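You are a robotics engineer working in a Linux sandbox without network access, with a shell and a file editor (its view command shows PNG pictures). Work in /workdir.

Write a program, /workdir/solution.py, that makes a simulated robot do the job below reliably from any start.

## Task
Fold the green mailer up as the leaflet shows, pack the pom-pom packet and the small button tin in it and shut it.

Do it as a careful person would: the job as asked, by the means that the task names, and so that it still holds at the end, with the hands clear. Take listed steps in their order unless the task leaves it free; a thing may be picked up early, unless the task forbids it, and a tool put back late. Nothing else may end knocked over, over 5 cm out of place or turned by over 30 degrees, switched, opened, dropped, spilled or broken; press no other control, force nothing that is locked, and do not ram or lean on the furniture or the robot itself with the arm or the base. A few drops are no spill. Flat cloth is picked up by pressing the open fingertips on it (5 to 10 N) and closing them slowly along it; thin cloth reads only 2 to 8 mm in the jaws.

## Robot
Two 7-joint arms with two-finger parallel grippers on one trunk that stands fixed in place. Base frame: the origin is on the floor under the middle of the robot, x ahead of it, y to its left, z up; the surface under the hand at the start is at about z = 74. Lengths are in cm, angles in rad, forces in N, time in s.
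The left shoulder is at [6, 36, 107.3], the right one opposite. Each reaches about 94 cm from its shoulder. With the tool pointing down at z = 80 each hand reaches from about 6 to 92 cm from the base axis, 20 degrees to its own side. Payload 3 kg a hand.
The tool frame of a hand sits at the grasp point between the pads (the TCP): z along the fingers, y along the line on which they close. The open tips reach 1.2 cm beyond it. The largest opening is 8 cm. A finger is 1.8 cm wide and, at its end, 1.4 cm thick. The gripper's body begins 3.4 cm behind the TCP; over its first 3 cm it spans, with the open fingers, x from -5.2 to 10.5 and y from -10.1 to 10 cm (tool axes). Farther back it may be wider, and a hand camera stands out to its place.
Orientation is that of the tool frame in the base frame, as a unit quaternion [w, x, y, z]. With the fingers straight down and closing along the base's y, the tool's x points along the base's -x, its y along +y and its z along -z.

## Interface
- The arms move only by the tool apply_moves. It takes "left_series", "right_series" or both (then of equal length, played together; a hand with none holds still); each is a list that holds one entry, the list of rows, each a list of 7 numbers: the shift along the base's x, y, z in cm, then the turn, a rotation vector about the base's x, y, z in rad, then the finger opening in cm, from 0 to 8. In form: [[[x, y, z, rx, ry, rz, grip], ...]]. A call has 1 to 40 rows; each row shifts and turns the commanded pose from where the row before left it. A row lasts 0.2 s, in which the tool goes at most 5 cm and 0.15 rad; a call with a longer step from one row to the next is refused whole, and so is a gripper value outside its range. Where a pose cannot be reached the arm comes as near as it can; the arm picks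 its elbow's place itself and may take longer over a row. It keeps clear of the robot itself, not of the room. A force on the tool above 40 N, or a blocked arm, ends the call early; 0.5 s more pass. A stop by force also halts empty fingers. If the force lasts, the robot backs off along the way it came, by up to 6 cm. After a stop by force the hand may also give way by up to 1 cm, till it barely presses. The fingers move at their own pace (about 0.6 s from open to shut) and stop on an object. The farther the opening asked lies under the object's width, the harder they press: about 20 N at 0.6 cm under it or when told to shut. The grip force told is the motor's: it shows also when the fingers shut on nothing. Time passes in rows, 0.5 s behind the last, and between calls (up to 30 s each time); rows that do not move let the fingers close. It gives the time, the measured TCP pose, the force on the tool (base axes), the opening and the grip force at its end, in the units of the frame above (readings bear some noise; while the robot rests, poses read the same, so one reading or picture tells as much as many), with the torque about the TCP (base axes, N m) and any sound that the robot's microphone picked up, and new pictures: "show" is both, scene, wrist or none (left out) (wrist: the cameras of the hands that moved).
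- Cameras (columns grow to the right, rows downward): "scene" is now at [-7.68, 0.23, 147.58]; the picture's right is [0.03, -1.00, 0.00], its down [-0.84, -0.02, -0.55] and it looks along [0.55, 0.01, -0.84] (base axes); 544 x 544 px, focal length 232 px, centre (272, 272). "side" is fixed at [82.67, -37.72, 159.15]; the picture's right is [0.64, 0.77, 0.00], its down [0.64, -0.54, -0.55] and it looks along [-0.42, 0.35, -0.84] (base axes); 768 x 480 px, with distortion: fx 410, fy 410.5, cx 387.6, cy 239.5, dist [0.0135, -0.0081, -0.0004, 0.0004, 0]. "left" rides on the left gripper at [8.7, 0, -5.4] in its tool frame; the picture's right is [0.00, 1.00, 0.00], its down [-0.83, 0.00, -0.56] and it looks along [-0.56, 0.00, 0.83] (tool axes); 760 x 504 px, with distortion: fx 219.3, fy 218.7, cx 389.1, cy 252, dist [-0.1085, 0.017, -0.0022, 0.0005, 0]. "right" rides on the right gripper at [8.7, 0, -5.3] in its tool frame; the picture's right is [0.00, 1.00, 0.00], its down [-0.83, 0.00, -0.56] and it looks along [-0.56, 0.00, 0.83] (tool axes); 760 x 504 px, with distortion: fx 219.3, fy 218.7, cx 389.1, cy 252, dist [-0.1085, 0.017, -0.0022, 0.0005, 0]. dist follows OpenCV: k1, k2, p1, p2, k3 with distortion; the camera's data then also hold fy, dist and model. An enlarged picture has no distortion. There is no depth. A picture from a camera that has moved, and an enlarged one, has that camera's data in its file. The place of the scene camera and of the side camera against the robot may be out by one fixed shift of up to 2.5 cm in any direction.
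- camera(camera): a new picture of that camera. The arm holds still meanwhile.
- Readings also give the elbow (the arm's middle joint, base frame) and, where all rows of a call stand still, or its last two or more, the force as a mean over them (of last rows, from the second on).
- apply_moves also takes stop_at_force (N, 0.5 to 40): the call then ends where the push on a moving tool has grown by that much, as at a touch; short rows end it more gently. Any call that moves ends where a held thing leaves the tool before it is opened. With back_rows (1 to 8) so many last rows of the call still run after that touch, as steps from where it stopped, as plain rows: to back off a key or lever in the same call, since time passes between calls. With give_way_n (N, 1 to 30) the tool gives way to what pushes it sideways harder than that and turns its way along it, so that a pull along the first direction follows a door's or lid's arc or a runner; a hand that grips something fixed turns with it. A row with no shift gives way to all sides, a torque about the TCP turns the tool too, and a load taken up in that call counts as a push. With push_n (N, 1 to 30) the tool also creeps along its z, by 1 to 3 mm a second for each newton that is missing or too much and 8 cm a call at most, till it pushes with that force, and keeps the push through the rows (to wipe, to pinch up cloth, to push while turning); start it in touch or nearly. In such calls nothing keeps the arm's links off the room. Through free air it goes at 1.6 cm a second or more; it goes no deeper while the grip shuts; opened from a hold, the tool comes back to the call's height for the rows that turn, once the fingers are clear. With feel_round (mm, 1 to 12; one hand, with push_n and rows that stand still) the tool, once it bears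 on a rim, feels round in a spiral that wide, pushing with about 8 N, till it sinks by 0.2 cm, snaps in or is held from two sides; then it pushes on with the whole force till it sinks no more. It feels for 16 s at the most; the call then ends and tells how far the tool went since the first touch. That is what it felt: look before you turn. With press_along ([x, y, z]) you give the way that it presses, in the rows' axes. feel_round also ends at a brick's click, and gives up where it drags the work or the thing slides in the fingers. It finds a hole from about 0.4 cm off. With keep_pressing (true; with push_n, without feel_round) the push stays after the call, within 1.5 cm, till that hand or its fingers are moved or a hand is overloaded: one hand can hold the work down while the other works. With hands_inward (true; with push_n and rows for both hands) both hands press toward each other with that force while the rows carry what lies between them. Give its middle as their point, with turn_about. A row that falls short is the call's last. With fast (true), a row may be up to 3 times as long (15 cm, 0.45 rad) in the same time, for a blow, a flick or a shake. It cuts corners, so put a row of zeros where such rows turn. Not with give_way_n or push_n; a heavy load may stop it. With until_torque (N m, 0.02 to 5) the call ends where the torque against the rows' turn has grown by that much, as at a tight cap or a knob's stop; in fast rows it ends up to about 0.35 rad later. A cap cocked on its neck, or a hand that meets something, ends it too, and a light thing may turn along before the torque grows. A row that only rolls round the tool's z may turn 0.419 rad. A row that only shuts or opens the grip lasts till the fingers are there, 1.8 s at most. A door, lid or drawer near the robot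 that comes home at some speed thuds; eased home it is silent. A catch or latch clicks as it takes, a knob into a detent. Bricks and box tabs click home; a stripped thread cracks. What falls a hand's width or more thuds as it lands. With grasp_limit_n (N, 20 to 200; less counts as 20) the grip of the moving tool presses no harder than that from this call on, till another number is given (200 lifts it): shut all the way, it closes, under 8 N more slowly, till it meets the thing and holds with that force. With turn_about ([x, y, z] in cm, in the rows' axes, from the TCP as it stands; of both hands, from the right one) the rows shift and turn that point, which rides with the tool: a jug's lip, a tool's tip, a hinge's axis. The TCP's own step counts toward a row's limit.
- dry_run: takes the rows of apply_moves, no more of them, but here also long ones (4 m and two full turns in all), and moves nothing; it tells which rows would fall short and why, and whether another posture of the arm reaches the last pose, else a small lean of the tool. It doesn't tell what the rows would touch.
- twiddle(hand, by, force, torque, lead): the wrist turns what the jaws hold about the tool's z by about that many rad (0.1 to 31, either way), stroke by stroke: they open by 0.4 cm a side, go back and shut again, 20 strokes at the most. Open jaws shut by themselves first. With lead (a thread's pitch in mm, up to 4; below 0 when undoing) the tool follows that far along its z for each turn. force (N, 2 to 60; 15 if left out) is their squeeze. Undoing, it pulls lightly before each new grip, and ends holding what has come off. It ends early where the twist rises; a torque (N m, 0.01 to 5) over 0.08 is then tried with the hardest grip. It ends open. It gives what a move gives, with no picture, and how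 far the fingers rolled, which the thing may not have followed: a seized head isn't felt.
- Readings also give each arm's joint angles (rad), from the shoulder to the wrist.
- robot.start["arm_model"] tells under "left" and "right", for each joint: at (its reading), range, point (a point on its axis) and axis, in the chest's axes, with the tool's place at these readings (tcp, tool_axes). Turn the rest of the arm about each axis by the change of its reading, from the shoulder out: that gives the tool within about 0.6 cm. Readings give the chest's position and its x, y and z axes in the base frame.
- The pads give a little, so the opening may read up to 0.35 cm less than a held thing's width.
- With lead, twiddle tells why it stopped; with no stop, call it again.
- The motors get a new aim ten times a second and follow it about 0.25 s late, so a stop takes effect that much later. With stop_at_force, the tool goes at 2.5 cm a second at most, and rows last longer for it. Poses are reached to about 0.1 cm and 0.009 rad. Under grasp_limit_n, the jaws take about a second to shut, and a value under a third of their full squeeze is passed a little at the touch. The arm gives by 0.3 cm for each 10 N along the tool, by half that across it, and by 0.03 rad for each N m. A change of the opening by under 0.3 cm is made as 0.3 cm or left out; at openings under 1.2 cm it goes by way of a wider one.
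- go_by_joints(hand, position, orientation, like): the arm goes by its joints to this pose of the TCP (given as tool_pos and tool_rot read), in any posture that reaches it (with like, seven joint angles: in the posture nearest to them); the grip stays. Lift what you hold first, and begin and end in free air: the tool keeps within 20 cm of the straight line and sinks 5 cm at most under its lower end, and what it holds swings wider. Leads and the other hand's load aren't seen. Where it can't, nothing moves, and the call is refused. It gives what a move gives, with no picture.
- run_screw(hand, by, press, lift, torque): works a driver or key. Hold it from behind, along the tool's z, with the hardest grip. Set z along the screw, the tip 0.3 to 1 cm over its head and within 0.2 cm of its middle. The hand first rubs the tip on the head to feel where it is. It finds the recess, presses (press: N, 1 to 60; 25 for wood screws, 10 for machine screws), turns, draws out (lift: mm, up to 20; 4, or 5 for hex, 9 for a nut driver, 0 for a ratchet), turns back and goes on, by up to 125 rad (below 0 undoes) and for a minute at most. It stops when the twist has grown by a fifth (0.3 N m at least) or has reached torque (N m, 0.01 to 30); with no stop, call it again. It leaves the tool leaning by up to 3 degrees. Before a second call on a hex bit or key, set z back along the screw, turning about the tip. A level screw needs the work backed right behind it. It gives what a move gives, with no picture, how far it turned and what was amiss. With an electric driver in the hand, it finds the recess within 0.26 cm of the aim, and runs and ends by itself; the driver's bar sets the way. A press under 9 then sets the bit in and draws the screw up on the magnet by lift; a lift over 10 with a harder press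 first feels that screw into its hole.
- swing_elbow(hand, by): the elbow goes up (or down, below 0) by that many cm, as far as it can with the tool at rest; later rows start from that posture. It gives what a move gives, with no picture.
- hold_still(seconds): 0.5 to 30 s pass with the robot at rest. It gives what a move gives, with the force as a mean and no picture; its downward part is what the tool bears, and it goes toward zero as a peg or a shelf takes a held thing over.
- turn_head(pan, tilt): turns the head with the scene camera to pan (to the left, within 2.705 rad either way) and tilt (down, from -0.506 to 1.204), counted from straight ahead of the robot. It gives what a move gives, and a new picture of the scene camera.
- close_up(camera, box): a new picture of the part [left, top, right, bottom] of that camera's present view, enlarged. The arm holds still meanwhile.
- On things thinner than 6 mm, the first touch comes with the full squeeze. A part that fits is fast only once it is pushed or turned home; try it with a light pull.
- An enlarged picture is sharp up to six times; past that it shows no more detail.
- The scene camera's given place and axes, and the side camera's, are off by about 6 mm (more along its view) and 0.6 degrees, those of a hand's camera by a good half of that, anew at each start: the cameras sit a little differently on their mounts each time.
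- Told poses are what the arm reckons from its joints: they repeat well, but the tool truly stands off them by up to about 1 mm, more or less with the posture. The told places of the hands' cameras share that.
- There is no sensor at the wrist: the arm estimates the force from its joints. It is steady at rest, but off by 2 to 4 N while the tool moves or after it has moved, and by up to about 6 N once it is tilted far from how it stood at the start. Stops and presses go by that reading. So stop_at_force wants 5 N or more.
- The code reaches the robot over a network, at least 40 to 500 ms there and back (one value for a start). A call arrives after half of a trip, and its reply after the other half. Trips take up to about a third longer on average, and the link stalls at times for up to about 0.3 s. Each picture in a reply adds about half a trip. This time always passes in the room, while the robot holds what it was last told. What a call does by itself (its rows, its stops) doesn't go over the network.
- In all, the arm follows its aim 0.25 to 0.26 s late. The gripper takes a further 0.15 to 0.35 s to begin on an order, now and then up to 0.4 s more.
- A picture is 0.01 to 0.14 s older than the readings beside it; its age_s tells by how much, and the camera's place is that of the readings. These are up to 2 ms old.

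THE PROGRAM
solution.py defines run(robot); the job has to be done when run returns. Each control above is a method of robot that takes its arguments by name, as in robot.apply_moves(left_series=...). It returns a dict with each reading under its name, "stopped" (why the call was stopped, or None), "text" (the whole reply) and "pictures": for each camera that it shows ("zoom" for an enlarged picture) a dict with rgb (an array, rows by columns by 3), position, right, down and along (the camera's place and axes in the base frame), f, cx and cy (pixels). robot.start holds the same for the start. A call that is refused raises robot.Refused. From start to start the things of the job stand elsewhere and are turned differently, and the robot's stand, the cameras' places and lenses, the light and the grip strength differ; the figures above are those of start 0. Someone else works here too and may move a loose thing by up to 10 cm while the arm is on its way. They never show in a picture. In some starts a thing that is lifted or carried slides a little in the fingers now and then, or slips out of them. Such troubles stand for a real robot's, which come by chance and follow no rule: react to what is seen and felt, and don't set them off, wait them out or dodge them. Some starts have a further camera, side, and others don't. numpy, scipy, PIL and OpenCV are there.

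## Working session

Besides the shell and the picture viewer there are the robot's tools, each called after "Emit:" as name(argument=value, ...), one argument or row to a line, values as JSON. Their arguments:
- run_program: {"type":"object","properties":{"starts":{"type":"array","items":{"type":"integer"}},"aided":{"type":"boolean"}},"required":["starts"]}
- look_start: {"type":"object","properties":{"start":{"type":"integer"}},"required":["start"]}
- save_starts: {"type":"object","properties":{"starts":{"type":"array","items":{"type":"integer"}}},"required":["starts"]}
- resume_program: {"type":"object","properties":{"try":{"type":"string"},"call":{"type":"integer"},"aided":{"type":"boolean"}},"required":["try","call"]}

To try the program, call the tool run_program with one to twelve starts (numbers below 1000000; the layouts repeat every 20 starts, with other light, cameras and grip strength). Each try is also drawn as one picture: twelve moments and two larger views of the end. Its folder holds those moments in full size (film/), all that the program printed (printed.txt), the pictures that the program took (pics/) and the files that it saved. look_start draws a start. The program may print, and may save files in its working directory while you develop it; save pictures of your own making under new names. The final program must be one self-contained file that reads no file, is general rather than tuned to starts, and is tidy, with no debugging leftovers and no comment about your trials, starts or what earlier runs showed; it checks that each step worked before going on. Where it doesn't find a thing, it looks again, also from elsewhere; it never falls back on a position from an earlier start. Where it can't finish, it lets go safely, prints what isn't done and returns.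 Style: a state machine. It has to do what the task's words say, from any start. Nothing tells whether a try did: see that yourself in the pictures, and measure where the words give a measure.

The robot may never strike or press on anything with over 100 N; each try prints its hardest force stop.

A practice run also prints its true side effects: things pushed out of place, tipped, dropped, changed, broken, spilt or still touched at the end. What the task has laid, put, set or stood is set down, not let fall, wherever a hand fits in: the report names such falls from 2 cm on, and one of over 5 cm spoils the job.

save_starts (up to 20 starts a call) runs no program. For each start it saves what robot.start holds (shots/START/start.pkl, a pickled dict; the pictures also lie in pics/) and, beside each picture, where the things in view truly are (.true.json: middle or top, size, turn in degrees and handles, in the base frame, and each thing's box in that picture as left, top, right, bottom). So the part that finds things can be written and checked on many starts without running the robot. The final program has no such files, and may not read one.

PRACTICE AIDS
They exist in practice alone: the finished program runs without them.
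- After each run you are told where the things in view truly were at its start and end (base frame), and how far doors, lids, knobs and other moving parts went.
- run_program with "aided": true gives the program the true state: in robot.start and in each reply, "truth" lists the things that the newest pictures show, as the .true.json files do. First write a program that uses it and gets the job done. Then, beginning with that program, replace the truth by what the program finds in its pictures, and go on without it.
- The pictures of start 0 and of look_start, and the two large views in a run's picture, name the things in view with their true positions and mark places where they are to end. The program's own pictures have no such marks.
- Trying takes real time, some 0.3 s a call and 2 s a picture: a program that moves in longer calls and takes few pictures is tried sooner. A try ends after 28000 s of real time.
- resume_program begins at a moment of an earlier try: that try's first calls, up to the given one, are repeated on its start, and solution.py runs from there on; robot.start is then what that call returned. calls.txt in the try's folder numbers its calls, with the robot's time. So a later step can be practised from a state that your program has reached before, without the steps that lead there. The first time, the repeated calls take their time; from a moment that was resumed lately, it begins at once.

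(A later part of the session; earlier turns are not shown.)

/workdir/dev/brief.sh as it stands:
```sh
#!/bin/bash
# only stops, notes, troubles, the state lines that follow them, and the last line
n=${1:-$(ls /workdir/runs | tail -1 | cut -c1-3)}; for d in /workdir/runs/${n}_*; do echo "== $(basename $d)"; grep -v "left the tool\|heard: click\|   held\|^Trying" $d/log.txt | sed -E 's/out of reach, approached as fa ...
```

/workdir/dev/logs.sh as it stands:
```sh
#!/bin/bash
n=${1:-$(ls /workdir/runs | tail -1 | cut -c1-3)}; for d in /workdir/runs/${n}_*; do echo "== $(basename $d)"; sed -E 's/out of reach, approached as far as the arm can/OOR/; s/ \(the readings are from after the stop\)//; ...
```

Emit:
run_program(
  starts=[33,36,40,43,45,46,48,49],
  aided=true,
)

```text
start 33: the program ran to its end; ended at 985 s after 512 calls; force stops 0; side effects: none; picture: runs/076_start33/film.png
truly, at the start (base frame, cm): green mailer middle [41.0, 3.8, 74.1], turned -109.0 degrees; pom-pom packet middle [35.8, 29.4, 74.9], turned 108.0 degrees; green mailer inside top [41.4, 3.7, 74.3], turned -109.0 degrees; small button tin middle [37.2, -32.4, 74.9], turned -41.0 degrees; green mailer right lid wing middle [54.0, -11.9, 74.1], turned to 0.0 degrees (shut 90.0, open 0.0); green mailer right back ear middle [45.4, -9.9, 74.1], turned to 0.0 degrees (shut 90.0, open 0.0); green mailer right wall top middle [35.7, -11.3, 74.1], turned to 0.0 degrees (shut 90.0, open 0.0); green mailer right inner wall middle [34.6, -14.5, 74.1], turned to 0.0 degrees (shut 90.0, open 0.0); green mailer lid middle [57.5, -1.9, 74.1], turned to -0.0 degrees (shut 90.0, open 0.0); green mailer right outer wall middle [36.9, -8.0, 74.1], turned to -0.0 degrees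 (shut 90.0, open 0.0); green mailer left inner wall middle [47.4, 22.1, 74.1], turned to 0.0 degrees (shut 90.0, open 0.0); green mailer back wall middle [49.3, 0.9, 74.1], turned to -0.0 degrees (shut 90.0, open 0.0); green mailer tuck flap middle [65.3, -4.7, 74.1], turned to -0.0 degrees (shut 90.0, open 0.0); green mailer left wall top middle [46.3, 18.9, 74.1], turned to 0.0 degrees (shut 90.0, open 0.0); green mailer left back ear middle [53.0, 11.8, 74.1], turned to 0.0 degrees (shut 90.0, open 0.0); green mailer left lid wing middle [61.0, 8.0, 74.1], turned to 0.0 degrees (shut 90.0, open 0.0)
truly, at the end (base frame, cm): green mailer middle [52.5, -0.4, 74.1], turned -87.0 degrees; pom-pom packet middle [52.2, 2.6, 75.2], turned -175.0 degrees; green mailer inside top [52.9, -0.3, 74.3], turned -87.0 degrees; small button tin middle [52.7, -3.2, 75.2], turned -38.0 degrees; green mailer right wall top middle [53.0, -9.4, 80.5], turned to 83.7 degrees (shut 90.0, open 0.0); green mailer left wall top middle [52.1, 8.7, 80.5], turned to 82.2 degrees (shut 90.0, open 0.0); green mailer right front ear middle [49.8, -9.5, 77.2], turned to 89.5 degrees (shut 90.0, open 0.0); green mailer right outer wall middle [53.0, -9.7, 77.3], turned to 89.6 degrees (shut 90.0, open 0.0); green mailer left outer wall middle [52.0, 9.0, 77.3], turned to 89.6 degrees (shut 90.0, open 0.0); green mailer right inner wall middle [53.0, -9.0, 77.4], turned to 95.6 degrees (shut 90.0, open 0.0); green mailer right lid wing middle [53.1, -8.5, 77.9], turned to 91.8 degrees (shut 90.0, open 0.0); green mailer left front ear middle [48.9, 8.5, 77.2], turned to 89.5 degrees (shut 90.0, open 0.0); green mailer left inner wall middle [52.1, 8.3, 77.4], turned to 97.1 degrees (shut 90.0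, open 0.0); green mailer left lid wing middle [52.2, 7.8, 77.9], turned to 91.4 degrees (shut 90.0, open 0.0); green mailer left back ear middle [55.1, 8.8, 77.1], turned to 89.5 degrees (shut 90.0, open 0.0); green mailer right back ear middle [56.1, -9.2, 77.1], turned to 89.5 degrees (shut 90.0, open 0.0)
truly, parts that move: green mailer right lid wing turns from 90 (shut) to 0 (open) degrees: 0 at the start, 0 to 157.8 on the way, 91.8 at the end; green mailer right back ear turns from 90 (shut) to 0 (open) degrees: 0 at the start, -48.9 to 160.5 on the way, 89.5 at the end; green mailer right wall top turns from 90 (shut) to 0 (open) degrees: 0 at the start, -0.2 to 99.1 on the way, 83.7 at the end; green mailer right inner wall turns from 90 (shut) to 0 (open) degrees: 0 at the start, 0 to 109 on the way, 95.6 at the end; green mailer lid turns from 90 (shut) to 0 (open) degrees: -0 at the start, -39.2 to 91.2 on the way, 91.2 at the end; green mailer right outer wall turns from 90 (shut) to 0 (open) degrees: -0 at the start, -0.2 to 90.4 on the way, 89.6 at the end; green mailer left inner wall turns from 90 (shut) to 0 (open) degrees: 0 at the start, 0 to 109.6 on the way, 97.1 at the end; green mailer back wall turns from 90 (shut) to 0 (open) degrees: -0 at the start, -0 to 153.6 on the way, 91.2 at the end

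start 36: the program ran to its end; ended at 1244 s after 679 calls; force stops 0; side effects: none; picture: runs/076_start36/film.png
truly, at the start (base frame, cm): green mailer middle [53.7, -4.0, 74.1], turned -144.0 degrees; pom-pom packet middle [56.2, 21.6, 74.9], turned -4.0 degrees; green mailer inside top [54.0, -4.3, 74.3], turned -144.0 degrees; small button tin middle [46.4, -27.8, 74.9], turned -144.0 degrees; green mailer right lid wing middle [55.7, -24.3, 74.1], turned to 0.0 degrees (shut 90.0, open 0.0); green mailer right back ear middle [49.6, -17.8, 74.1], turned to 0.0 degrees (shut 90.0, open 0.0); green mailer left front ear middle [57.8, 9.8, 74.1], turned to -0.0 degrees (shut 90.0, open 0.0); green mailer lid middle [64.1, -18.0, 74.1], turned to -0.0 degrees (shut 90.0, open 0.0); green mailer back wall middle [59.0, -11.1, 74.1], turned to -0.0 degrees (shut 90.0, open 0.0); green mailer right outer wall middle [43.7, -11.4, 74.1], turned to -0.0 degrees (shut 90.0, open 0.0); green mailer right wall top middle [40.9, -13.5, 74.1], turned to -0.0 degrees (shut 90.0, open 0.0); green mailer tuck flap middle [69.0, -24.7, 74.1], turned to -0.0 degrees (shut 90.0, open 0.0); green mailer right inner wall middle [38.1, -15.5, 74.1], turned to -0.0 degrees (shut 90.0, open 0.0); green mailer front wall middle [48.5, 3.1, 74.1], turned to 0.0 degrees (shut 90.0, open 0.0); green mailer left outer wall middle [63.8, 3.5, 74.1], turned to -0.0 degrees (shut 90.0, open 0.0); green mailer left wall top middle [66.6, 5.5, 74.1], turned to 0.0 degrees (shut 90.0, open 0.0)
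truly, at the end (base frame, cm): green mailer middle [52.5, 1.5, 74.1], turned -88.0 degrees; pom-pom packet middle [51.8, 4.6, 75.2], turned 4.0 degrees; green mailer inside top [52.9, 1.5, 74.3], turned -88.0 degrees; small button tin middle [52.4, -1.6, 75.2], turned -145.0 degrees; green mailer left wall top middle [52.2, 10.5, 80.5], turned to 86.4 degrees (shut 90.0, open 0.0); green mailer left outer wall middle [52.2, 10.8, 77.3], turned to 89.6 degrees (shut 90.0, open 0.0); green mailer left front ear middle [49.0, 10.4, 77.2], turned to 89.5 degrees (shut 90.0, open 0.0); green mailer right wall top middle [52.9, -7.5, 80.4], turned to 91.9 degrees (shut 90.0, open 0.0); green mailer left lid wing middle [52.3, 9.6, 77.9], turned to 91.6 degrees (shut 90.0, open 0.0); green mailer left inner wall middle [52.2, 10.1, 77.4], turned to 92.9 degrees (shut 90.0, open 0.0); green mailer left back ear middle [55.3, 10.6, 77.1], turned to 89.5 degrees (shut 90.0, open 0.0); green mailer right front ear middle [49.7, -7.6, 77.2], turned to 89.5 degrees (shut 90.0, open 0.0); green mailer right outer wall middle [52.9, -7.9, 77.3], turned to 89.6 degrees (shut 90.0, open 0.0); green mailer right lid wing middle [53.0, -6.6, 77.9], turned to 92.5 degrees (shut 90.0, open 0.0); green mailer right inner wall middle [52.9, -7.2, 77.3], turned to 87.4 degrees (shut 90.0, open 0.0); green mailer right back ear middle [56.0, -7.4, 77.1], turned to 89.7 degrees (shut 90.0, open 0.0)
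truly, parts that move: green mailer right lid wing turns from 90 (shut) to 0 (open) degrees: 0 at the start, 0 to 158.3 on the way, 92.5 at the end; green mailer right back ear turns from 90 (shut) to 0 (open) degrees: 0 at the start, -43.9 to 162.3 on the way, 89.7 at the end; green mailer left front ear turns from 90 (shut) to 0 (open) degrees: -0 at the start, -39.3 to 137.3 on the way, 89.5 at the end; green mailer lid turns from 90 (shut) to 0 (open) degrees: -0 at the start, -39.3 to 91.5 on the way, 91.4 at the end; green mailer back wall turns from 90 (shut) to 0 (open) degrees: -0 at the start, -0 to 152.3 on the way, 90.9 at the end; green mailer right outer wall turns from 90 (shut) to 0 (open) degrees: -0 at the start, -2.7 to 90.4 on the way, 89.6 at the end; green mailer right wall top turns from 90 (shut) to 0 (open) degrees: -0 at the start, -0.2 to 98.1 on the way, 91.9 at the end; green mailer tuck flap turns from 90 (shut) to 0 (open) degrees: -0 at the start, -0 to 123.4 on the way, 88.1 at the end

start 40: the program ran to its end; ended at 1282 s after 562 calls; force stops 0; side effects: none; picture: runs/076_start40/film.png
truly, at the start (base frame, cm): green mailer middle [44.3, -0.2, 74.1], turned -133.0 degrees; pom-pom packet middle [39.4, 29.6, 74.9], turned -112.0 degrees; green mailer inside top [44.5, -0.4, 74.3], turned -133.0 degrees; small button tin middle [53.0, -28.9, 74.9], turned 17.0 degrees; green mailer tuck flap middle [63.0, -17.8, 74.1], turned to -0.0 degrees (shut 90.0, open 0.0); green mailer lid middle [57.0, -12.1, 74.1], turned to -0.0 degrees (shut 90.0, open 0.0); green mailer right lid wing middle [49.8, -19.8, 74.1], turned to 0.0 degrees (shut 90.0, open 0.0); green mailer left lid wing middle [64.2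, -4.5, 74.1], turned to 0.0 degrees (shut 90.0, open 0.0); mailer leaflet middle [86.3, -12.8, 87.3], turned -90.0 degrees; green mailer back wall middle [50.7, -6.2, 74.1], turned to -0.0 degrees (shut 90.0, open 0.0); green mailer right back ear middle [42.7, -14.5, 74.1], turned to 0.0 degrees (shut 90.0, open 0.0); green mailer left inner wall middle [57.5, 14.0, 74.1], turned to 0.0 degrees (shut 90.0, open 0.0); green mailer left back ear middle [58.4, 2.3, 74.1], turned to 0.0 degrees (shut 90.0, open 0.0); end board middle [50.5, 50.3, 79.1], turned -90.0 degrees; green mailer left wall top middle [55.2, 11.5, 74.1], turned to 0.0 degrees (shut 90.0, open 0.0); green mailer right outer wall middle [35.7, -9.3, 74.1], turned to -0.0 degrees (shut 90.0, open 0.0)
truly, at the end (base frame, cm): green mailer middle [52.4, 0.9, 74.1], turned -87.0 degrees; pom-pom packet middle [52.2, 3.9, 75.2], turned -176.0 degrees; green mailer inside top [52.8, 0.9, 74.3], turned -87.0 degrees; small button tin middle [52.4, -2.2, 75.2], turned 21.0 degrees; green mailer left wall top middle [51.9, 9.9, 80.5], turned to 89.3 degrees (shut 90.0, open 0.0); green mailer right wall top middle [53.0, -8.1, 80.5], turned to 86.3 degrees (shut 90.0, open 0.0); green mailer left outer wall middle [51.9, 10.2, 77.3], turned to 89.6 degrees (shut 90.0, open 0.0); green mailer left front ear middle [48.8, 9.7, 77.2], turned to 89.5 degrees (shut 90.0, open 0.0); green mailer left lid wing middle [52.1, 8.9, 77.9], turned to 92.9 degrees (shut 90.0, open 0.0); green mailer left inner wall middle [52.0, 9.5, 77.4], turned to 90.0 degrees (shut 90.0, open 0.0); green mailer left back ear middle [55.0, 10.0, 77.1], turned to 89.5 degrees (shut 90.0, open 0.0); green mailer right front ear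 middle [49.8, -8.3, 77.2], turned to 89.5 degrees (shut 90.0, open 0.0); green mailer right outer wall middle [53.0, -8.5, 77.3], turned to 89.6 degrees (shut 90.0, open 0.0); green mailer right inner wall middle [52.9, -7.8, 77.4], turned to 94.1 degrees (shut 90.0, open 0.0); green mailer right lid wing middle [53.0, -7.3, 77.9], turned to 91.6 degrees (shut 90.0, open 0.0); green mailer right back ear middle [56.0, -7.9, 77.1], turned to 89.9 degrees (shut 90.0, open 0.0)
truly, parts that move: green mailer tuck flap turns from 90 (shut) to 0 (open) degrees: -0 at the start, -0 to 114.2 on the way, 88.1 at the end; green mailer lid turns from 90 (shut) to 0 (open) degrees: -0 at the start, -39.3 to 91.5 on the way, 91.4 at the end; green mailer right lid wing turns from 90 (shut) to 0 (open) degrees: 0 at the start, 0 to 156.5 on the way, 91.6 at the end; green mailer left lid wing turns from 90 (shut) to 0 (open) degrees: 0 at the start, -4.1 to 158.6 on the way, 92.9 at the end; green mailer back wall turns from 90 (shut) to 0 (open) degrees: -0 at the start, -0 to 151.2 on the way, 90.9 at the end; green mailer right back ear turns from 90 (shut) to 0 (open) degrees: 0 at the start, -39.7 to 160 on the way, 89.9 at the end; green mailer left inner wall turns from 90 (shut) to 0 (open) degrees: 0 at the start, 0 to 105.2 on the way, 90 at the end; green mailer left back ear turns from 90 (shut) to 0 (open) degrees: 0 at the start, -39.7 to 153.4 on the way, 89.5 at the end

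start 43: the program ran to its end; ended at 54 s after 26 calls; force stops 3, the hardest at 63 N; side effects: none; picture: runs/076_start43/film.png
truly, at the start (base frame, cm): green mailer middle [49.6, 15.6, 74.1], turned -44.0 degrees; pom-pom packet middle [50.7, 44.8, 74.9], turned 9.0 degrees; green mailer inside top [49.8, 15.9, 74.3], turned -44.0 degrees; small button tin middle [55.6, -27.8, 74.9], turned 137.0 degrees; green mailer left back ear middle [47.3, 29.8, 74.1], turned to 0.0 degrees (shut 90.0, open 0.0); green mailer left lid wing middle [54.1, 35.5, 74.1], turned to 0.0 degrees (shut 90.0, open 0.0); green mailer right front ear middle [51.8, 1.4, 74.1], turned to -0.0 degrees (shut 90.0, open 0.0); green mailer left inner wall middle [35.6, 29.1, 74.1], turned to 0.0 degrees (shut 90.0, open 0.0); green mailer left wall top middle [38.0, 26.7, 74.1], turned to 0.0 degrees (shut 90.0, open 0.0); green mailer left outer wall middle [40.6, 24.3, 74.1], turned to -0.0 degrees (shut 90.0, open 0.0); end board middle [50.5, 60.3, 79.1], turned -90.0 degrees; green mailer front wall middle [43.5, 9.3, 74.1], turned to 0.0 degrees (shut 90.0, open 0.0); green mailer back wall middle [55.7, 22.0, 74.1], turned to -0.0 degrees (shut 90.0, open 0.0); green mailer right wall top middle [61.1, 4.5, 74.1], turned to 0.0 degrees (shut 90.0, open 0.0); green mailer right outer wall middle [58.6, 6.9, 74.1], turned to -0.0 degrees (shut 90.0, open 0.0); green mailer lid middle [61.7, 28.2, 74.1], turned to -0.0 degrees (shut 90.0, open 0.0)
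truly, at the end (base frame, cm): green mailer middle [49.6, 15.6, 74.1], turned -44.0 degrees; pom-pom packet middle [50.7, 44.8, 74.9], turned 9.0 degrees; green mailer inside top [49.8, 15.9, 74.3], turned -44.0 degrees; small button tin middle [55.6, -27.8, 74.9], turned 137.0 degrees; green mailer left lid wing middle [54.1, 35.5, 74.1], turned to 0.0 degrees (shut 90.0, open 0.0); green mailer left back ear middle [47.3, 29.8, 74.1], turned to 0.0 degrees (shut 90.0, open 0.0); green mailer left wall top middle [38.0, 26.7, 74.1], turned to 0.0 degrees (shut 90.0, open 0.0); green mailer left inner wall middle [35.6, 29.1, 74.1], turned to 0.0 degrees (shut 90.0, open 0.0); end board middle [50.5, 60.3, 79.1], turned -90.0 degrees; green mailer left outer wall middle [40.6, 24.3, 74.1], turned to -0.0 degrees (shut 90.0, open 0.0); green mailer lid middle [61.7, 28.2, 74.1], turned to -0.0 degrees (shut 90.0, open 0.0); green mailer back wall middle [55.7, 22.0, 74.1], turned to -0.0 degrees (shut 90.0, open 0.0); green mailer tuck flap middle [67.4, 34.1, 74.1], turned to -0.0 degrees (shut 90.0, open 0.0); green mailer right front ear middle [51.8, 1.4, 74.1], turned to -0.0 degrees (shut 90.0, open 0.0); green mailer left front ear middle [35.3, 17.4, 74.1], turned to -0.0 degrees (shut 90.0, open 0.0); green mailer right lid wing middle [69.3, 20.9, 74.1], turned to 0.0 degrees (shut 90.0, open 0.0)
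truly, parts that move: green mailer left back ear turns from 90 (shut) to 0 (open) degrees: 0 at the start, 0 to 0 on the way, 0 at the end; green mailer left lid wing turns from 90 (shut) to 0 (open) degrees: 0 at the start, 0 to 0 on the way, 0 at the end; green mailer right front ear turns from 90 (shut) to 0 (open) degrees: -0 at the start, -0 to -0 on the way, -0 at the end; green mailer left inner wall turns from 90 (shut) to 0 (open) degrees: 0 at the start, 0 to 0 on the way, 0 at the end; green mailer left wall top turns from 90 (shut) to 0 (open) degrees: 0 at the start, 0 to 0 on the way, 0 at the end; green mailer left outer wall turns from 90 (shut) to 0 (open) degrees: -0 at the start, -0 to -0 on the way, -0 at the end; green mailer front wall turns from 90 (shut) to 0 (open) degrees: 0 at the start, 0 to 0 on the way, 0 at the end; green mailer back wall turns from 90 (shut) to 0 (open) degrees: -0 at the start, -0 to -0 on the way, -0 at the end

start 45: the program ran to its end; ended at 1079 s after 519 calls; force stops 0; side effects: none; picture: runs/076_start45/film.png
truly, at the start (base frame, cm): green mailer middle [50.7, 2.2, 74.1], turned -99.0 degrees; pom-pom packet middle [71.7, 39.4, 74.9], turned -65.0 degrees; green mailer inside top [51.0, 2.1, 74.3], turned -99.0 degrees; small button tin middle [50.3, -29.6, 74.9], turned 24.0 degrees; holder rod middle [55.1, 65.2, 77.1], turned 89.0 degrees; green mailer right inner wall middle [47.5, -17.0, 74.1], turned to 0.0 degrees (shut 90.0, open 0.0); holder rod middle [60.3, 65.2, 77.1], turned 89.0 degrees; green mailer right back ear middle [57.4, -10.6, 74.1], turned to 0.0 degrees (shut 90.0, open 0.0); green mailer right wall top middle [48.1, -13.6, 74.1], turned to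 0.0 degrees (shut 90.0, open 0.0); green mailer right lid wing middle [66.2, -11.0, 74.1], turned to 0.0 degrees (shut 90.0, open 0.0); green mailer right outer wall middle [48.6, -10.2, 74.1], turned to -0.0 degrees (shut 90.0, open 0.0); rod rest middle [60.5, 62.5, 75.5], turned -90.0 degrees; locking pin middle [66.3, 68.7, 76.6], turned -90.0 degrees; end board middle [60.5, 55.3, 79.1], turned -90.0 degrees; locking pin middle [66.3, 63.7, 76.6], turned -90.0 degrees; green mailer right front ear middle [40.3, -7.8, 74.1], turned to -0.0 degrees (shut 90.0, open 0.0)
truly, at the end (base frame, cm): green mailer middle [54.0, 0.7, 74.1], turned -86.0 degrees; pom-pom packet middle [71.7, 39.4, 74.9], turned -65.0 degrees; green mailer inside top [54.4, 0.7, 74.3], turned -86.0 degrees; small button tin middle [57.2, -33.5, 74.9], turned 24.0 degrees; green mailer left lid wing middle [58.7, 11.5, 86.0], turned to -1.2 degrees (shut 90.0, open 0.0); green mailer right lid wing middle [60.2, -9.5, 86.0], turned to -0.1 degrees (shut 90.0, open 0.0); green mailer left inner wall middle [52.7, 20.0, 74.2], turned to 0.0 degrees (shut 90.0, open 0.0); green mailer left wall top middle [52.9, 16.6, 74.2], turned to -0.0 degrees (shut 90.0, open 0.0); green mailer right wall top middle [54.7, -8.3, 80.5], turned to 88.8 degrees (shut 90.0, open 0.0); green mailer left front ear middle [50.1, 10.2, 77.2], turned to 72.5 degrees (shut 90.0, open 0.0); green mailer left outer wall middle [53.2, 13.1, 74.2], turned to 0.0 degrees (shut 90.0, open 0.0); green mailer right front ear middle [51.5, -8.5, 77.2], turned to 89.5 degrees (shut 90.0, open 0.0); green mailer left back ear middle [56.5, 9.9, 77.1], turned to 88.9 degrees (shut 90.0, open 0.0); green mailer right outer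 wall middle [54.7, -8.7, 77.3], turned to 89.6 degrees (shut 90.0, open 0.0); green mailer tuck flap middle [59.1, 1.0, 94.2], turned to 1.3 degrees (shut 90.0, open 0.0); green mailer right inner wall middle [54.6, -8.0, 77.4], turned to 90.5 degrees (shut 90.0, open 0.0)
truly, parts that move: green mailer right inner wall turns from 90 (shut) to 0 (open) degrees: 0 at the start, 0 to 108.3 on the way, 90.5 at the end; green mailer right back ear turns from 90 (shut) to 0 (open) degrees: 0 at the start, -35.6 to 156 on the way, 89.5 at the end; green mailer right wall top turns from 90 (shut) to 0 (open) degrees: 0 at the start, -0.1 to 98.2 on the way, 88.8 at the end; green mailer right lid wing turns from 90 (shut) to 0 (open) degrees: 0 at the start, -0.2 to 0 on the way, -0.1 at the end; green mailer right outer wall turns from 90 (shut) to 0 (open) degrees: -0 at the start, -0.2 to 90.3 on the way, 89.6 at the end; green mailer right front ear turns from 90 (shut) to 0 (open) degrees: -0 at the start, -34.8 to 138.5 on the way, 89.5 at the end; green mailer left inner wall turns from 90 (shut) to 0 (open) degrees: 0 at the start, 0 to 0.4 on the way, 0 at the end; green mailer left wall top turns from 90 (shut) to 0 (open) degrees: 0 at the start, -0.2 to 0 on the way, -0 at the end

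start 46: the program ran to its end; ended at 1183 s after 557 calls; force stops 0; side effects: none; picture: runs/076_start46/film.png
truly, at the start (base frame, cm): green mailer middle [51.9, -11.8, 74.1], turned -9.0 degrees; pom-pom packet middle [61.2, 23.8, 74.9], turned 44.0 degrees; green mailer inside top [51.9, -11.4, 74.3], turned -9.0 degrees; small button tin middle [44.7, -28.2, 74.9], turned -164.0 degrees; green mailer tuck flap middle [55.7, 13.6, 74.1], turned to -0.0 degrees (shut 90.0, open 0.0); green mailer front wall middle [50.6, -20.5, 74.1], turned to 0.0 degrees (shut 90.0, open 0.0); green mailer right lid wing middle [64.9, 3.9, 74.1], turned to 0.0 degrees (shut 90.0, open 0.0); green mailer lid middle [54.5, 5.4, 74.1], turned to -0.0 degrees (shut 90.0, open 0.0); green mailer right front ear middle [62.0, -22.1, 74.1], turned to -0.0 degrees (shut 90.0, open 0.0); green mailer left front ear middle [39.2, -18.7, 74.1], turned to -0.0 degrees (shut 90.0, open 0.0); green mailer right outer wall middle [64.2, -13.7, 74.1], turned to -0.0 degrees (shut 90.0, open 0.0); green mailer left outer wall middle [39.5, -10.0, 74.1], turned to -0.0 degrees (shut 90.0, open 0.0); green mailer left lid wing middle [44.1, 7.0, 74.1], turned to 0.0 degrees (shut 90.0, open 0.0); green mailer right wall top middle [67.7, -14.2, 74.1], turned to 0.0 degrees (shut 90.0, open 0.0); end board middle [55.5, 50.3, 79.1], turned -90.0 degrees; green mailer right back ear middle [64.5, -5.0, 74.1], turned to 0.0 degrees (shut 90.0, open 0.0)
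truly, at the end (base frame, cm): green mailer middle [53.1, 1.5, 74.1], turned -89.0 degrees; pom-pom packet middle [53.9, 4.6, 75.2], turned 1.0 degrees; green mailer inside top [53.5, 1.5, 74.3], turned -89.0 degrees; small button tin middle [52.8, -1.4, 75.2], turned -163.0 degrees; green mailer left lid wing middle [57.8, 9.6, 86.4], turned to 93.4 degrees (shut 90.0, open 0.0); green mailer left wall top middle [53.0, 10.5, 80.5], turned to 85.9 degrees (shut 90.0, open 0.0); green mailer right lid wing middle [58.0, -6.6, 86.4], turned to 91.8 degrees (shut 90.0, open 0.0); green mailer right wall top middle [53.2, -7.5, 80.5], turned to 87.3 degrees (shut 90.0, open 0.0); green mailer left front ear middle [49.8, 10.4, 77.2], turned to 89.5 degrees (shut 90.0, open 0.0); green mailer left outer wall middle [53.0, 10.8, 77.3], turned to 89.6 degrees (shut 90.0, open 0.0); green mailer left inner wall middle [53.0, 10.1, 77.4], turned to 93.5 degrees (shut 90.0, open 0.0); green mailer left back ear middle [56.1, 10.5, 77.1], turned to 89.5 degrees (shut 90.0, open 0.0); green mailer tuck flap middle [59.1, 1.6, 92.4], turned to 75.4 degrees (shut 90.0, open 0.0); green mailer right front ear middle [50.1, -7.6, 77.2], turned to 89.5 degrees (shut 90.0, open 0.0); green mailer right outer wall middle [53.3, -7.9, 77.3], turned to 89.6 degrees (shut 90.0, open 0.0); green mailer right inner wall middle [53.2, -7.2, 77.4], turned to 92.0 degrees (shut 90.0, open 0.0)
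truly, parts that move: green mailer tuck flap turns from 90 (shut) to 0 (open) degrees: -0 at the start, -0 to 127.7 on the way, 75.4 at the end; green mailer front wall turns from 90 (shut) to 0 (open) degrees: 0 at the start, 0 to 150.6 on the way, 89.9 at the end; green mailer right lid wing turns from 90 (shut) to 0 (open) degrees: 0 at the start, -0.2 to 157.9 on the way, 91.8 at the end; green mailer lid turns from 90 (shut) to 0 (open) degrees: -0 at the start, -40.3 to 9.5 on the way, -15.9 at the end; green mailer right front ear turns from 90 (shut) to 0 (open) degrees: -0 at the start, -43.1 to 140.9 on the way, 89.5 at the end; green mailer left front ear turns from 90 (shut) to 0 (open) degrees: -0 at the start, -43.1 to 136.8 on the way, 89.5 at the end; green mailer right outer wall turns from 90 (shut) to 0 (open) degrees: -0 at the start, -0.1 to 90.4 on the way, 89.6 at the end; green mailer left outer wall turns from 90 (shut) to 0 (open) degrees: -0 at the start, -0.6 to 90.4 on the way, 89.6 at the end

start 48: the program ran to its end; ended at 1072 s after 568 calls; force stops 0; side effects: none; picture: runs/076_start48/film.png
truly, at the start (base frame, cm): green mailer middle [52.5, 4.2, 74.1], turned -27.0 degrees; pom-pom packet middle [54.8, 38.3, 74.9], turned -125.0 degrees; green mailer inside top [52.7, 4.6, 74.3], turned -27.0 degrees; small button tin middle [45.7, -21.4, 74.9], turned 88.0 degrees; green mailer left lid wing middle [51.0, 24.5, 74.1], turned to 0.0 degrees (shut 90.0, open 0.0); green mailer front wall middle [48.6, -3.6, 74.1], turned to 0.0 degrees (shut 90.0, open 0.0); green mailer right front ear middle [58.9, -8.7, 74.1], turned to -0.0 degrees (shut 90.0, open 0.0); green mailer left back ear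 middle [46.2, 17.1, 74.1], turned to 0.0 degrees (shut 90.0, open 0.0); green mailer lid middle [60.4, 19.8, 74.1], turned to -0.0 degrees (shut 90.0, open 0.0); green mailer tuck flap middle [64.1, 27.1, 74.1], turned to -0.0 degrees (shut 90.0, open 0.0); green mailer back wall middle [56.5, 12.1, 74.1], turned to -0.0 degrees (shut 90.0, open 0.0); green mailer right outer wall middle [63.7, -1.4, 74.1], turned to -0.0 degrees (shut 90.0, open 0.0); green mailer left front ear middle [38.3, 1.7, 74.1], turned to -0.0 degrees (shut 90.0, open 0.0); green mailer right wall top middle [66.8, -3.0, 74.1], turned to 0.0 degrees (shut 90.0, open 0.0); green mailer left outer wall middle [41.4, 9.8, 74.1], turned to -0.0 degrees (shut 90.0, open 0.0); green mailer left wall top middle [38.3, 11.4, 74.1], turned to -0.0 degrees (shut 90.0, open 0.0)
truly, at the end (base frame, cm): green mailer middle [52.3, 0.1, 74.1], turned -85.0 degrees; pom-pom packet middle [51.7, 2.8, 75.2], turned -175.0 degrees; green mailer inside top [52.7, 0.1, 74.3], turned -85.0 degrees; small button tin middle [52.6, -2.8, 75.2], turned 94.0 degrees; green mailer left wall top middle [51.5, 9.1, 80.5], turned to 87.7 degrees (shut 90.0, open 0.0); green mailer right wall top middle [53.0, -8.9, 80.5], turned to 89.7 degrees (shut 90.0, open 0.0); green mailer left outer wall middle [51.5, 9.4, 77.3], turned to 89.6 degrees (shut 90.0, open 0.0); green mailer right front ear middle [49.8, -9.1, 77.2], turned to 89.5 degrees (shut 90.0, open 0.0); green mailer left front ear middle [48.4, 8.8, 77.2], turned to 89.5 degrees (shut 90.0, open 0.0); green mailer right outer wall middle [53.0, -9.2, 77.3], turned to 89.6 degrees (shut 90.0, open 0.0); green mailer left lid wing middle [51.7, 8.2,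 77.9], turned to 92.2 degrees (shut 90.0, open 0.0); green mailer left inner wall middle [51.6, 8.7, 77.4], turned to 91.6 degrees (shut 90.0, open 0.0); green mailer right lid wing middle [53.0, -8.0, 77.9], turned to 92.0 degrees (shut 90.0, open 0.0); green mailer left back ear middle [54.6, 9.3, 77.1], turned to 89.5 degrees (shut 90.0, open 0.0); green mailer right inner wall middle [52.9, -8.5, 77.4], turned to 89.6 degrees (shut 90.0, open 0.0); green mailer right back ear middle [56.1, -8.6, 77.1], turned to 89.5 degrees (shut 90.0, open 0.0)
truly, parts that move: green mailer left lid wing turns from 90 (shut) to 0 (open) degrees: 0 at the start, -2 to 158.1 on the way, 92.2 at the end; green mailer front wall turns from 90 (shut) to 0 (open) degrees: 0 at the start, 0 to 149.8 on the way, 89.4 at the end; green mailer right front ear turns from 90 (shut) to 0 (open) degrees: -0 at the start, -39.7 to 139 on the way, 89.5 at the end; green mailer left back ear turns from 90 (shut) to 0 (open) degrees: 0 at the start, -44.2 to 154.7 on the way, 89.5 at the end; green mailer lid turns from 90 (shut) to 0 (open) degrees: -0 at the start, -39.4 to 91.5 on the way, 91.5 at the end; green mailer tuck flap turns from 90 (shut) to 0 (open) degrees: -0 at the start, -0 to 111.4 on the way, 88.1 at the end; green mailer back wall turns from 90 (shut) to 0 (open) degrees: -0 at the start, -0 to 152.4 on the way, 90.9 at the end; green mailer right outer wall turns from 90 (shut) to 0 (open) degrees: -0 at the start, -0.2 to 90.4 on the way, 89.6 at the end

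start 49: the program ran to its end; ended at 1282 s after 657 calls; force stops 0; side effects: none; picture: runs/076_start49/film.png
truly, at the start (base frame, cm): green mailer middle [48.4, -9.8, 74.1], turned -79.0 degrees; pom-pom packet middle [52.4, 18.7, 74.9], turned -60.0 degrees; green mailer inside top [48.8, -9.8, 74.3], turned -79.0 degrees; small button tin middle [42.3, -33.6, 74.9], turned -32.0 degrees; green mailer right inner wall middle [52.1, -28.9, 74.1], turned to 0.0 degrees (shut 90.0, open 0.0); green mailer right wall top middle [51.4, -25.5, 74.1], turned to 0.0 degrees (shut 90.0, open 0.0); green mailer right outer wall middle [50.8, -22.1, 74.1], turned to -0.0 degrees (shut 90.0, open 0.0); green mailer right front ear middle [42.1, -22.8, 74.1], turned to -0.0 degrees (shut 90.0, open 0.0); green mailer right back ear middle [59.1, -19.5, 74.1], turned to 0.0 degrees (shut 90.0, open 0.0); green mailer left wall top middle [45.4, 5.9, 74.1], turned to 0.0 degrees (shut 90.0, open 0.0); green mailer left inner wall middle [44.8, 9.2, 74.1], turned to 0.0 degrees (shut 90.0, open 0.0); green mailer left outer wall middle [46.1, 2.4, 74.1], turned to -0.0 degrees (shut 90.0, open 0.0); green mailer left front ear middle [37.7, -0.2, 74.1], turned to -0.0 degrees (shut 90.0, open 0.0); green mailer left back ear middle [54.8, 3.1, 74.1], turned to 0.0 degrees (shut 90.0, open 0.0); green mailer front wall middle [39.8, -11.5, 74.1], turned to 0.0 degrees (shut 90.0, open 0.0); green mailer right lid wing middle [67.6, -16.9, 74.1], turned to 0.0 degrees (shut 90.0, open 0.0)
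truly, at the end (base frame, cm): green mailer middle [52.7, 1.0, 74.1], turned -91.0 degrees; pom-pom packet middle [52.5, 4.2, 75.2], turned -2.0 degrees; green mailer inside top [53.1, 1.0, 74.3], turned -91.0 degrees; small button tin middle [52.8, -2.0, 75.2], turned -34.0 degrees; green mailer left wall top middle [52.9, 10.0, 80.5], turned to 84.7 degrees (shut 90.0, open 0.0); green mailer right wall top middle [52.6, -8.0, 80.4], turned to 91.6 degrees (shut 90.0, open 0.0); green mailer left front ear middle [49.7, 10.1, 77.2], turned to 89.5 degrees (shut 90.0, open 0.0); green mailer left outer wall middle [52.9, 10.4, 77.3], turned to 89.6 degrees (shut 90.0, open 0.0); green mailer left inner wall middle [52.9, 9.7, 77.4], turned to 94.6 degrees (shut 90.0, open 0.0); green mailer left lid wing middle [53.0, 9.1, 77.9], turned to 92.3 degrees (shut 90.0, open 0.0); end board middle [55.5, 45.3, 79.1], turned -90.0 degrees; green mailer left back ear middle [56.0, 10.0, 77.1], turned to 89.5 degrees (shut 90.0, open 0.0); green mailer right outer wall middle [52.6, -8.3, 77.3], turned to 89.6 degrees (shut 90.0, open 0.0); green mailer right front ear middle [49.4, -7.9, 77.2], turned to 89.5 degrees (shut 90.0, open 0.0); green mailer right lid wing middle [52.7, -7.1, 77.9], turned to 92.7 degrees (shut 90.0, open 0.0); green mailer right inner wall middle [52.6, -7.6, 77.3], turned to 87.7 degrees (shut 90.0, open 0.0)
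truly, parts that move: green mailer right inner wall turns from 90 (shut) to 0 (open) degrees: 0 at the start, 0 to 105.2 on the way, 87.7 at the end; green mailer right wall top turns from 90 (shut) to 0 (open) degrees: 0 at the start, -0.2 to 98.7 on the way, 91.6 at the end; green mailer right outer wall turns from 90 (shut) to 0 (open) degrees: -0 at the start, -0 to 90.4 on the way, 89.6 at the end; green mailer right front ear turns from 90 (shut) to 0 (open) degrees: -0 at the start, -31.6 to 141.8 on the way, 89.5 at the end; green mailer right back ear turns from 90 (shut) to 0 (open) degrees: 0 at the start, -43 to 161.1 on the way, 89.6 at the end; green mailer left wall top turns from 90 (shut) to 0 (open) degrees: 0 at the start, -0.2 to 99.3 on the way, 84.7 at the end; green mailer left inner wall turns from 90 (shut) to 0 (open) degrees: 0 at the start, 0 to 111.6 on the way, 94.6 at the end; green mailer left outer wall turns from 90 (shut) to 0 (open) degrees: -0 at the start, -0.8 to 90.4 on the way, 89.6 at the end
```

```bash
cd /workdir; dev/brief.sh 076 | cut -c1-170
```

```text
== 076_start33
  !! Trouble the mailer isn't seen as it should look centre_mailer:1378 drag:1115 _look2:1505 look:1013
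7 [166] bring the mailer within ea t=330 F4 e34 m10l4 (38.8,-0.2,-1.7) err(-13.2,-0.4,-1.7) back=87 front=89 Rbe=-22 Lfe=-20 Rfe=-20 ~92 ~81 
    side view q1.00 (52.5,-0.4,3.0) lid~102 back 88
21 [463] shut the lid t=985 F14 e37 m24r4 (52.8,-0.8,2.7) err(0.3,-0.4,-0.3) Lw=91 Rw=92 back=91 front=89 Lbe=90 Rbe=90 Lfe=90 Rfe=90 Lo=90 Ro=90 Lt=82 Rt=84 Li=97 Ri=96 
The mailer is folded, packed and shut.
== 076_start36
  !! Trouble the button tin isn't under the hand pack:1305 pick:1244
17 [382] pack the button tin t=732 F2 e36 m26l4 (52.7,0.8,1.5) err(0.2,0.2,0.5) back=89 front=89 Lbe=90 Rbe=90 Lfe=90 Rfe=90 Lo=90 Ro=90 Lt=86 Rt=81 Li=93 Ri=99 
  !! Trouble the flap panel hasn't stayed folded check_folds:1020
20 [465] fold the tuck flap t=898 F6 e28 m26l4 (52.7,1.5,2.3) err(0.2,0.3,0.3) Rw=92 lid=-20 back=89 front=90 Rbe=90 Lfe=90 Rfe=90 Ro=90 Lt=86 Rt=80 Li=93 Ri=100 ~-19 ~-6
    side view q1.00 (52.5,1.7,1.9) lid~90 back 88
  !! Trouble the lid hasn't stayed shut shut_lid:1434
21 [499] shut the lid t=1028 F19 e36 m26l4 (52.6,1.8,2.6) err(0.2,0.3,0.6) Lw=92 Rw=93 back=91 front=89 Lbe=90 Rbe=90 Lfe=90 Rfe=90 Lo=90 Ro=90 Lt=86 Rt=91 Li=93 Ri=88 
    side view q1.00 (52.5,1.7,2.3) lid~90 back 88
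  !! Trouble the lid hasn't stayed shut shut_lid:1434
21 [549] shut the lid t=1101 F17 e36 m26l4 (52.6,1.8,2.6) err(0.1,0.3,0.6) Lw=92 Rw=93 back=91 front=89 Lbe=90 Rbe=90 Lfe=90 Rfe=90 Lo=90 Ro=90 Lt=86 Rt=92 Li=93 Ri=88 
    side view q1.00 (52.5,1.7,2.2) lid~90 back 88
  !! Trouble the lid hasn't stayed shut shut_lid:1434
21 [592] shut the lid t=1172 F17 e36 m26l4 (52.6,1.8,2.6) err(0.1,0.3,0.6) Lw=92 Rw=92 back=91 front=89 Lbe=90 Rbe=90 Lfe=90 Rfe=90 Lo=90 Ro=90 Lt=86 Rt=92 Li=93 Ri=88 
    side view q1.00 (52.5,1.8,2.4) lid~99 back 88
21 [636] shut the lid t=1244 F16 e36 m26l4 (52.7,1.8,2.6) err(0.2,0.3,0.6) Lw=92 Rw=92 back=91 front=89 Lbe=90 Rbe=90 Lfe=90 Rfe=90 Lo=90 Ro=90 Lt=86 Rt=92 Li=93 Ri=87 
The mailer is folded, packed and shut.
== 076_start40
    side view q1.00 (52.7,1.1,2.7) lid~88 back 88
  !! Trouble the lid hasn't stayed shut shut_lid:1434
21 [468] shut the lid t=1190 F17 e36 m25r4 (52.5,0.9,3.0) err(0.1,0.1,0.0) Lw=93 Rw=92 back=91 front=89 Lbe=90 Rbe=90 Lfe=90 Rfe=90 Lo=90 Ro=90 Lt=89 Rt=85 Li=90 Ri=95 
    side view q1.00 (52.7,1.1,2.8) lid~103 back 88
21 [517] shut the lid t=1281 F16 e36 m26l4 (52.6,1.0,3.6) err(0.2,0.1,0.6) Lw=93 Rw=92 back=91 front=89 Lbe=90 Rbe=90 Lfe=90 Rfe=90 Lo=90 Ro=90 Lt=89 Rt=86 Li=90 Ri=94 
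The mailer is folded, packed and shut.
== 076_start43
  #3 STOP row 13 (right hand): LIMIT 40 N 
  !! Trouble row 13 (right hand): LIMIT 40 N (h survey:1184 move:556 move_both:543
0 [0] find the mailer t=8 F3 e38 m29l4   Table(z=74.0, edge=None, far=None)
While standing clear: the robot refused a move: it found no way there; nothing moved
  #7 STOP row 14 (left hand): LIMIT 63 N 
  !! Trouble row 14 (left hand): LIMIT 63 N (ha survey:1184 move:556 move_both:543
0 [4] find the mailer t=18 F17 e35 m29l4   Table(z=74.0, edge=None, far=None)
While standing clear: the robot refused a move: it found no way there; nothing moved
  #11 STOP row 14 (right hand): LIMIT 40 N 
  !! Trouble row 14 (right hand): LIMIT 40 N (h survey:1184 move:556 move_both:543
0 [8] find the mailer t=27 F2 e35 m29l4   Table(z=74.0, edge=None, far=None)
While standing clear: the robot refused a move: it found no way there; nothing moved
  #18 NOTE right hand OOR: row 11 (row 11: the arm would meet the other arm; short by 0.4 cm and 0.07 rad)
  #21 NOTE right hand OOR: row 10 (row 10: the arm is stretched; short by 1.1 cm and 0.14 rad)
  !! Trouble the right hand can't reach survey:1184 move:556 move_both:549
0 [12] find the mailer t=49 F19 e35 m20r4   Table(z=74.0, edge=None, far=None)
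While standing clear: the robot refused a move: it found no way there; nothing moved
Not done: find the mailer; make room for the blank; square the blank to the table's edge; make room for the hands; raise the front wall; loosen the back wall; raise the b
== 076_start45
  !! Trouble the tabs didn't click lock_side:1420
13 [304] lock the right inner wall t=779 F21 e36 m21r4 (52.8,0.3,1.7) err(-0.3,-0.2,-0.3) back=91 front=90 Lbe=89 Lfe=72 Rfe=90 Ro=90 Rt=86 Ri=93 ~93 
  !! Trouble the tabs didn't click lock_side:1420
13 [450] lock the right inner wall t=1079 F20 e36 m21r4 (53.8,0.6,4.2) err(-0.2,-0.1,0.2) back=91 front=90 Lbe=89 Lfe=72 Rfe=90 Ro=90 Rt=89 Ri=90 ~88 
Not done: lock the right inner wall; raise the left outer wall; lock the left inner wall; pack the pom-pom packet; pack the button tin; fold the right wing; fold the left
== 076_start46
  !! Trouble the flap panel hasn't stayed folded check_folds:1020
20 [476] fold the tuck flap t=1015 F4 e27 m26l4 (53.2,0.9,1.6) err(0.3,0.1,-0.4) Rw=92 lid=-20 back=89 front=90 Rbe=90 Lfe=90 Rfe=90 Ro=90 Lt=86 Rt=88 Li=93 Ri=92 ~-28 ~2
  !! Trouble the flap panel hasn't stayed folded check_folds:1020
20 [492] fold the tuck flap t=1070 F17 e35 m22r5 (53.2,1.1,1.4) err(0.2,0.1,-0.6) Rw=92 flap=68 lid=-16 back=91 front=90 Rbe=90 Rfe=90 Ro=90 Lt=86 Rt=88 Li=93 Ri=92 ~-26 
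  !! Trouble the flap panel hasn't stayed folded check_folds:1020
20 [514] fold the tuck flap t=1124 F17 e35 m21r5 (53.3,1.3,1.2) err(0.2,0.1,0.2) Rw=92 flap=75 lid=-16 back=91 front=90 Rbe=90 Rfe=90 Ro=90 Lt=86 Rt=88 Li=93 Ri=92 ~-12 ~
  !! Trouble the flap panel hasn't stayed folded check_folds:1020
20 [536] fold the tuck flap t=1176 F19 e35 m21r5 (53.4,1.6,0.9) err(0.3,0.1,-0.1) Rw=92 flap=75 lid=-16 back=91 front=90 Rbe=90 Rfe=90 Ro=90 Lt=86 Rt=88 Li=94 Ri=93 ~-12 
Not done: fold the tuck flap; shut the lid
== 076_start48
  !! Trouble the mailer didn't come along with the hand centre_mailer:1378 drag:1118
7 [173] bring the mailer within ea t=342 F4 e34 m26l4 (72.7,8.1,90.8) err(20.7,8.0,90.8) back=85 front=90 Lbe=-20 Rbe=-20 Lfe=-19 Rfe=-19 ~91 ~85 
    side view q1.00 (52.3,0.2,4.6) lid~89 back 88
  !! Trouble the lid hasn't stayed shut shut_lid:1434
21 [475] shut the lid t=1000 F21 e36 m24r4 (52.3,-0.1,4.3) err(0.1,-0.2,-0.7) Lw=92 Rw=92 back=91 front=89 Lbe=90 Rbe=90 Lfe=90 Rfe=90 Lo=90 Ro=90 Lt=88 Rt=90 Li=92 Ri=90
    side view q1.00 (52.3,0.1,4.6) lid~103 back 88
21 [525] shut the lid t=1072 F18 e36 m26l4 (52.3,-0.0,5.0) err(0.0,-0.1,0.0) Lw=92 Rw=92 back=91 front=89 Lbe=90 Rbe=90 Lfe=90 Rfe=90 Lo=90 Ro=90 Lt=88 Rt=90 Li=92 Ri=90 
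The mailer is folded, packed and shut.
== 076_start49
    side view q1.00 (52.6,1.3,-1.1) lid~88 back 88
  !! Trouble the lid hasn't stayed shut shut_lid:1434
21 [476] shut the lid t=1046 F17 e36 m26l4 (53.0,1.4,-1.2) err(0.3,0.3,-0.2) Lw=92 Rw=93 back=91 front=89 Lbe=90 Lfe=90 Rfe=90 Lo=90 Ro=90 Lt=85 Rt=91 Li=95 Ri=88 
    side view q1.00 (52.6,1.3,-1.1) lid~89 back 88
  !! Trouble the lid hasn't stayed shut shut_lid:1434
21 [524] shut the lid t=1124 F16 e36 m26l4 (52.9,1.4,-1.3) err(0.2,0.4,-0.3) Lw=92 Rw=93 back=91 front=89 Lbe=90 Lfe=90 Rfe=90 Lo=90 Ro=90 Lt=85 Rt=91 Li=95 Ri=88 
    side view q1.00 (52.6,1.3,-0.9) lid~89 back 88
  !! Trouble the lid hasn't stayed shut shut_lid:1434
21 [568] shut the lid t=1204 F17 e36 m26l4 (52.9,1.3,-1.4) err(0.2,0.3,-0.4) Lw=92 Rw=93 back=91 front=89 Lbe=90 Lfe=90 Rfe=90 Lo=90 Ro=90 Lt=85 Rt=91 Li=95 Ri=88 
    side view q1.00 (52.6,1.3,-1.2) lid~88 back 88
  !! Trouble the lid hasn't stayed shut shut_lid:1434
21 [614] shut the lid t=1282 F17 e36 m26l4 (52.9,1.3,-1.4) err(0.2,0.3,-0.4) Lw=92 Rw=93 back=91 front=89 Lbe=90 Lfe=90 Rfe=90 Lo=90 Ro=90 Lt=85 Rt=92 Li=95 Ri=88 
Not done: shut the lid
```

```bash
cd /workdir; dev/logs.sh 076 | sed -n '/start45/,/start46/p' | sed -n '12,60p' | cut -c1-190; echo; grep -h "heard" runs/07[36]*/log.txt | sed -E 's/#[0-9]+//' | sort | uniq -c; sed -n '326,345p' runs/076_start45/calls.txt | cut -c1-250
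```

```text
10 [189] turn in the left back ear t=437 F16 e36 m26l4 (52.1,-0.0,0.5) err(0.1,-0.0,0.5) back=68 front=77 Rbe=91 Lfe=-16 Rfe=80 ~68 ~80 ~90 
11 [211] turn in the left front ear t=464 F4 e36 m26l4 (52.2,-0.0,0.2) err(0.1,-0.0,0.2) back=68 front=77 Rbe=91 Rfe=80 ~68 ~80 ~81 
12 [220] raise the right outer wall t=533 F13 e36 m26l4 (52.5,0.2,0.5) err(0.1,-0.0,0.5) back=82 front=89 Lbe=90 Rbe=91 Lfe=82 Rfe=85 Ro=43 ~83 ~43 
  #266 NOTE heard: click, click
  #270 STOP stopped in row 4 (right hand): the held thing left the tool
  #271 STOP stopped in row 8 (right hand): the held thing left the tool
  !! Dropped stopped in row 8 (right hand): the held thing left the tool
13 [248] lock the right inner wall t=581 F27 e36 m22r4 (52.5,0.2,0.5) err(0.1,-0.2,-0.5) back=88 front=89 Lbe=90 Rbe=90 Lfe=82 Rfe=90 Ro=90 Rt=89 Ri=91 ~43 
Trying to lock the right inner wall: stopped in row 8 (right hand): the held thing left the tool
12 [279] raise the right outer wall t=659 F6 e35 m26l4 (52.8,0.3,1.7) err(0.2,-0.1,0.7) back=91 front=90 Lbe=90 Lfe=82 Rfe=90 Rt=88 Ri=91 ~93 ~93 
  !! Trouble the tabs didn't click lock_side:1420
13 [304] lock the right inner wall t=779 F21 e36 m21r4 (52.8,0.3,1.7) err(-0.3,-0.2,-0.3) back=91 front=90 Lbe=89 Lfe=72 Rfe=90 Ro=90 Rt=86 Ri=93 ~93 
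Trying to lock the right inner wall: the tabs didn't click
12 [373] raise the right outer wall t=842 F6 e35 m26r4 (53.5,0.5,3.0) err(0.3,-0.0,1.0) back=91 front=90 Lbe=89 Lfe=72 Rfe=90 Rt=86 Ri=93 ~93 ~89 
  #415 STOP stopped in row 1 (right hand): the held thing left the tool
  #416 STOP stopped in row 5 (right hand): the held thing left the tool
  !! Dropped stopped in row 5 (right hand): the held thing left the tool
13 [399] lock the right inner wall t=877 F3 e36 m21r4 (53.5,0.5,3.0) err(0.3,-0.1,0.0) back=91 front=90 Lbe=89 Rbe=90 Lfe=72 Rfe=90 Ro=90 Rt=86 Ri=94 ~89 
Trying to lock the right inner wall: stopped in row 5 (right hand): the held thing left the tool
12 [424] raise the right outer wall t=955 F8 e35 m26r4 (53.8,0.6,4.2) err(0.2,0.0,0.2) back=91 front=90 Lbe=89 Lfe=72 Rfe=90 Rt=86 Ri=93 ~93 ~88 
  #467 STOP stopped in row 4 (right hand): the held thing left the tool
  !! Trouble the tabs didn't click lock_side:1420
13 [450] lock the right inner wall t=1079 F20 e36 m21r4 (53.8,0.6,4.2) err(-0.2,-0.1,0.2) back=91 front=90 Lbe=89 Lfe=72 Rfe=90 Ro=90 Rt=89 Ri=90 ~88 
Trying to lock the right inner wall: the tabs didn't click
Not done: lock the right inner wall; raise the left outer wall; lock the left inner wall; pack the pom-pom packet; pack the button tin; fold the right wing; fold the left wing; fold the tuck
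== 076_start46

     20    NOTE heard: click, click
326 702.0 s apply_moves
327 703.7 s apply_moves
328 705.6 s apply_moves
329 707.0 s apply_moves
330 708.6 s apply_moves
331 710.1 s apply_moves
332 711.8 s apply_moves
333 713.7 s apply_moves
334 715.1 s apply_moves
335 716.8 s apply_moves
336 718.3 s apply_moves
337 720.0 s apply_moves
338 721.9 s apply_moves
339 723.3 s apply_moves
340 725.0 s apply_moves
341 726.5 s apply_moves
342 728.2 s apply_moves
343 730.1 s apply_moves
344 731.5 s apply_moves
345 733.2 s apply_moves
```

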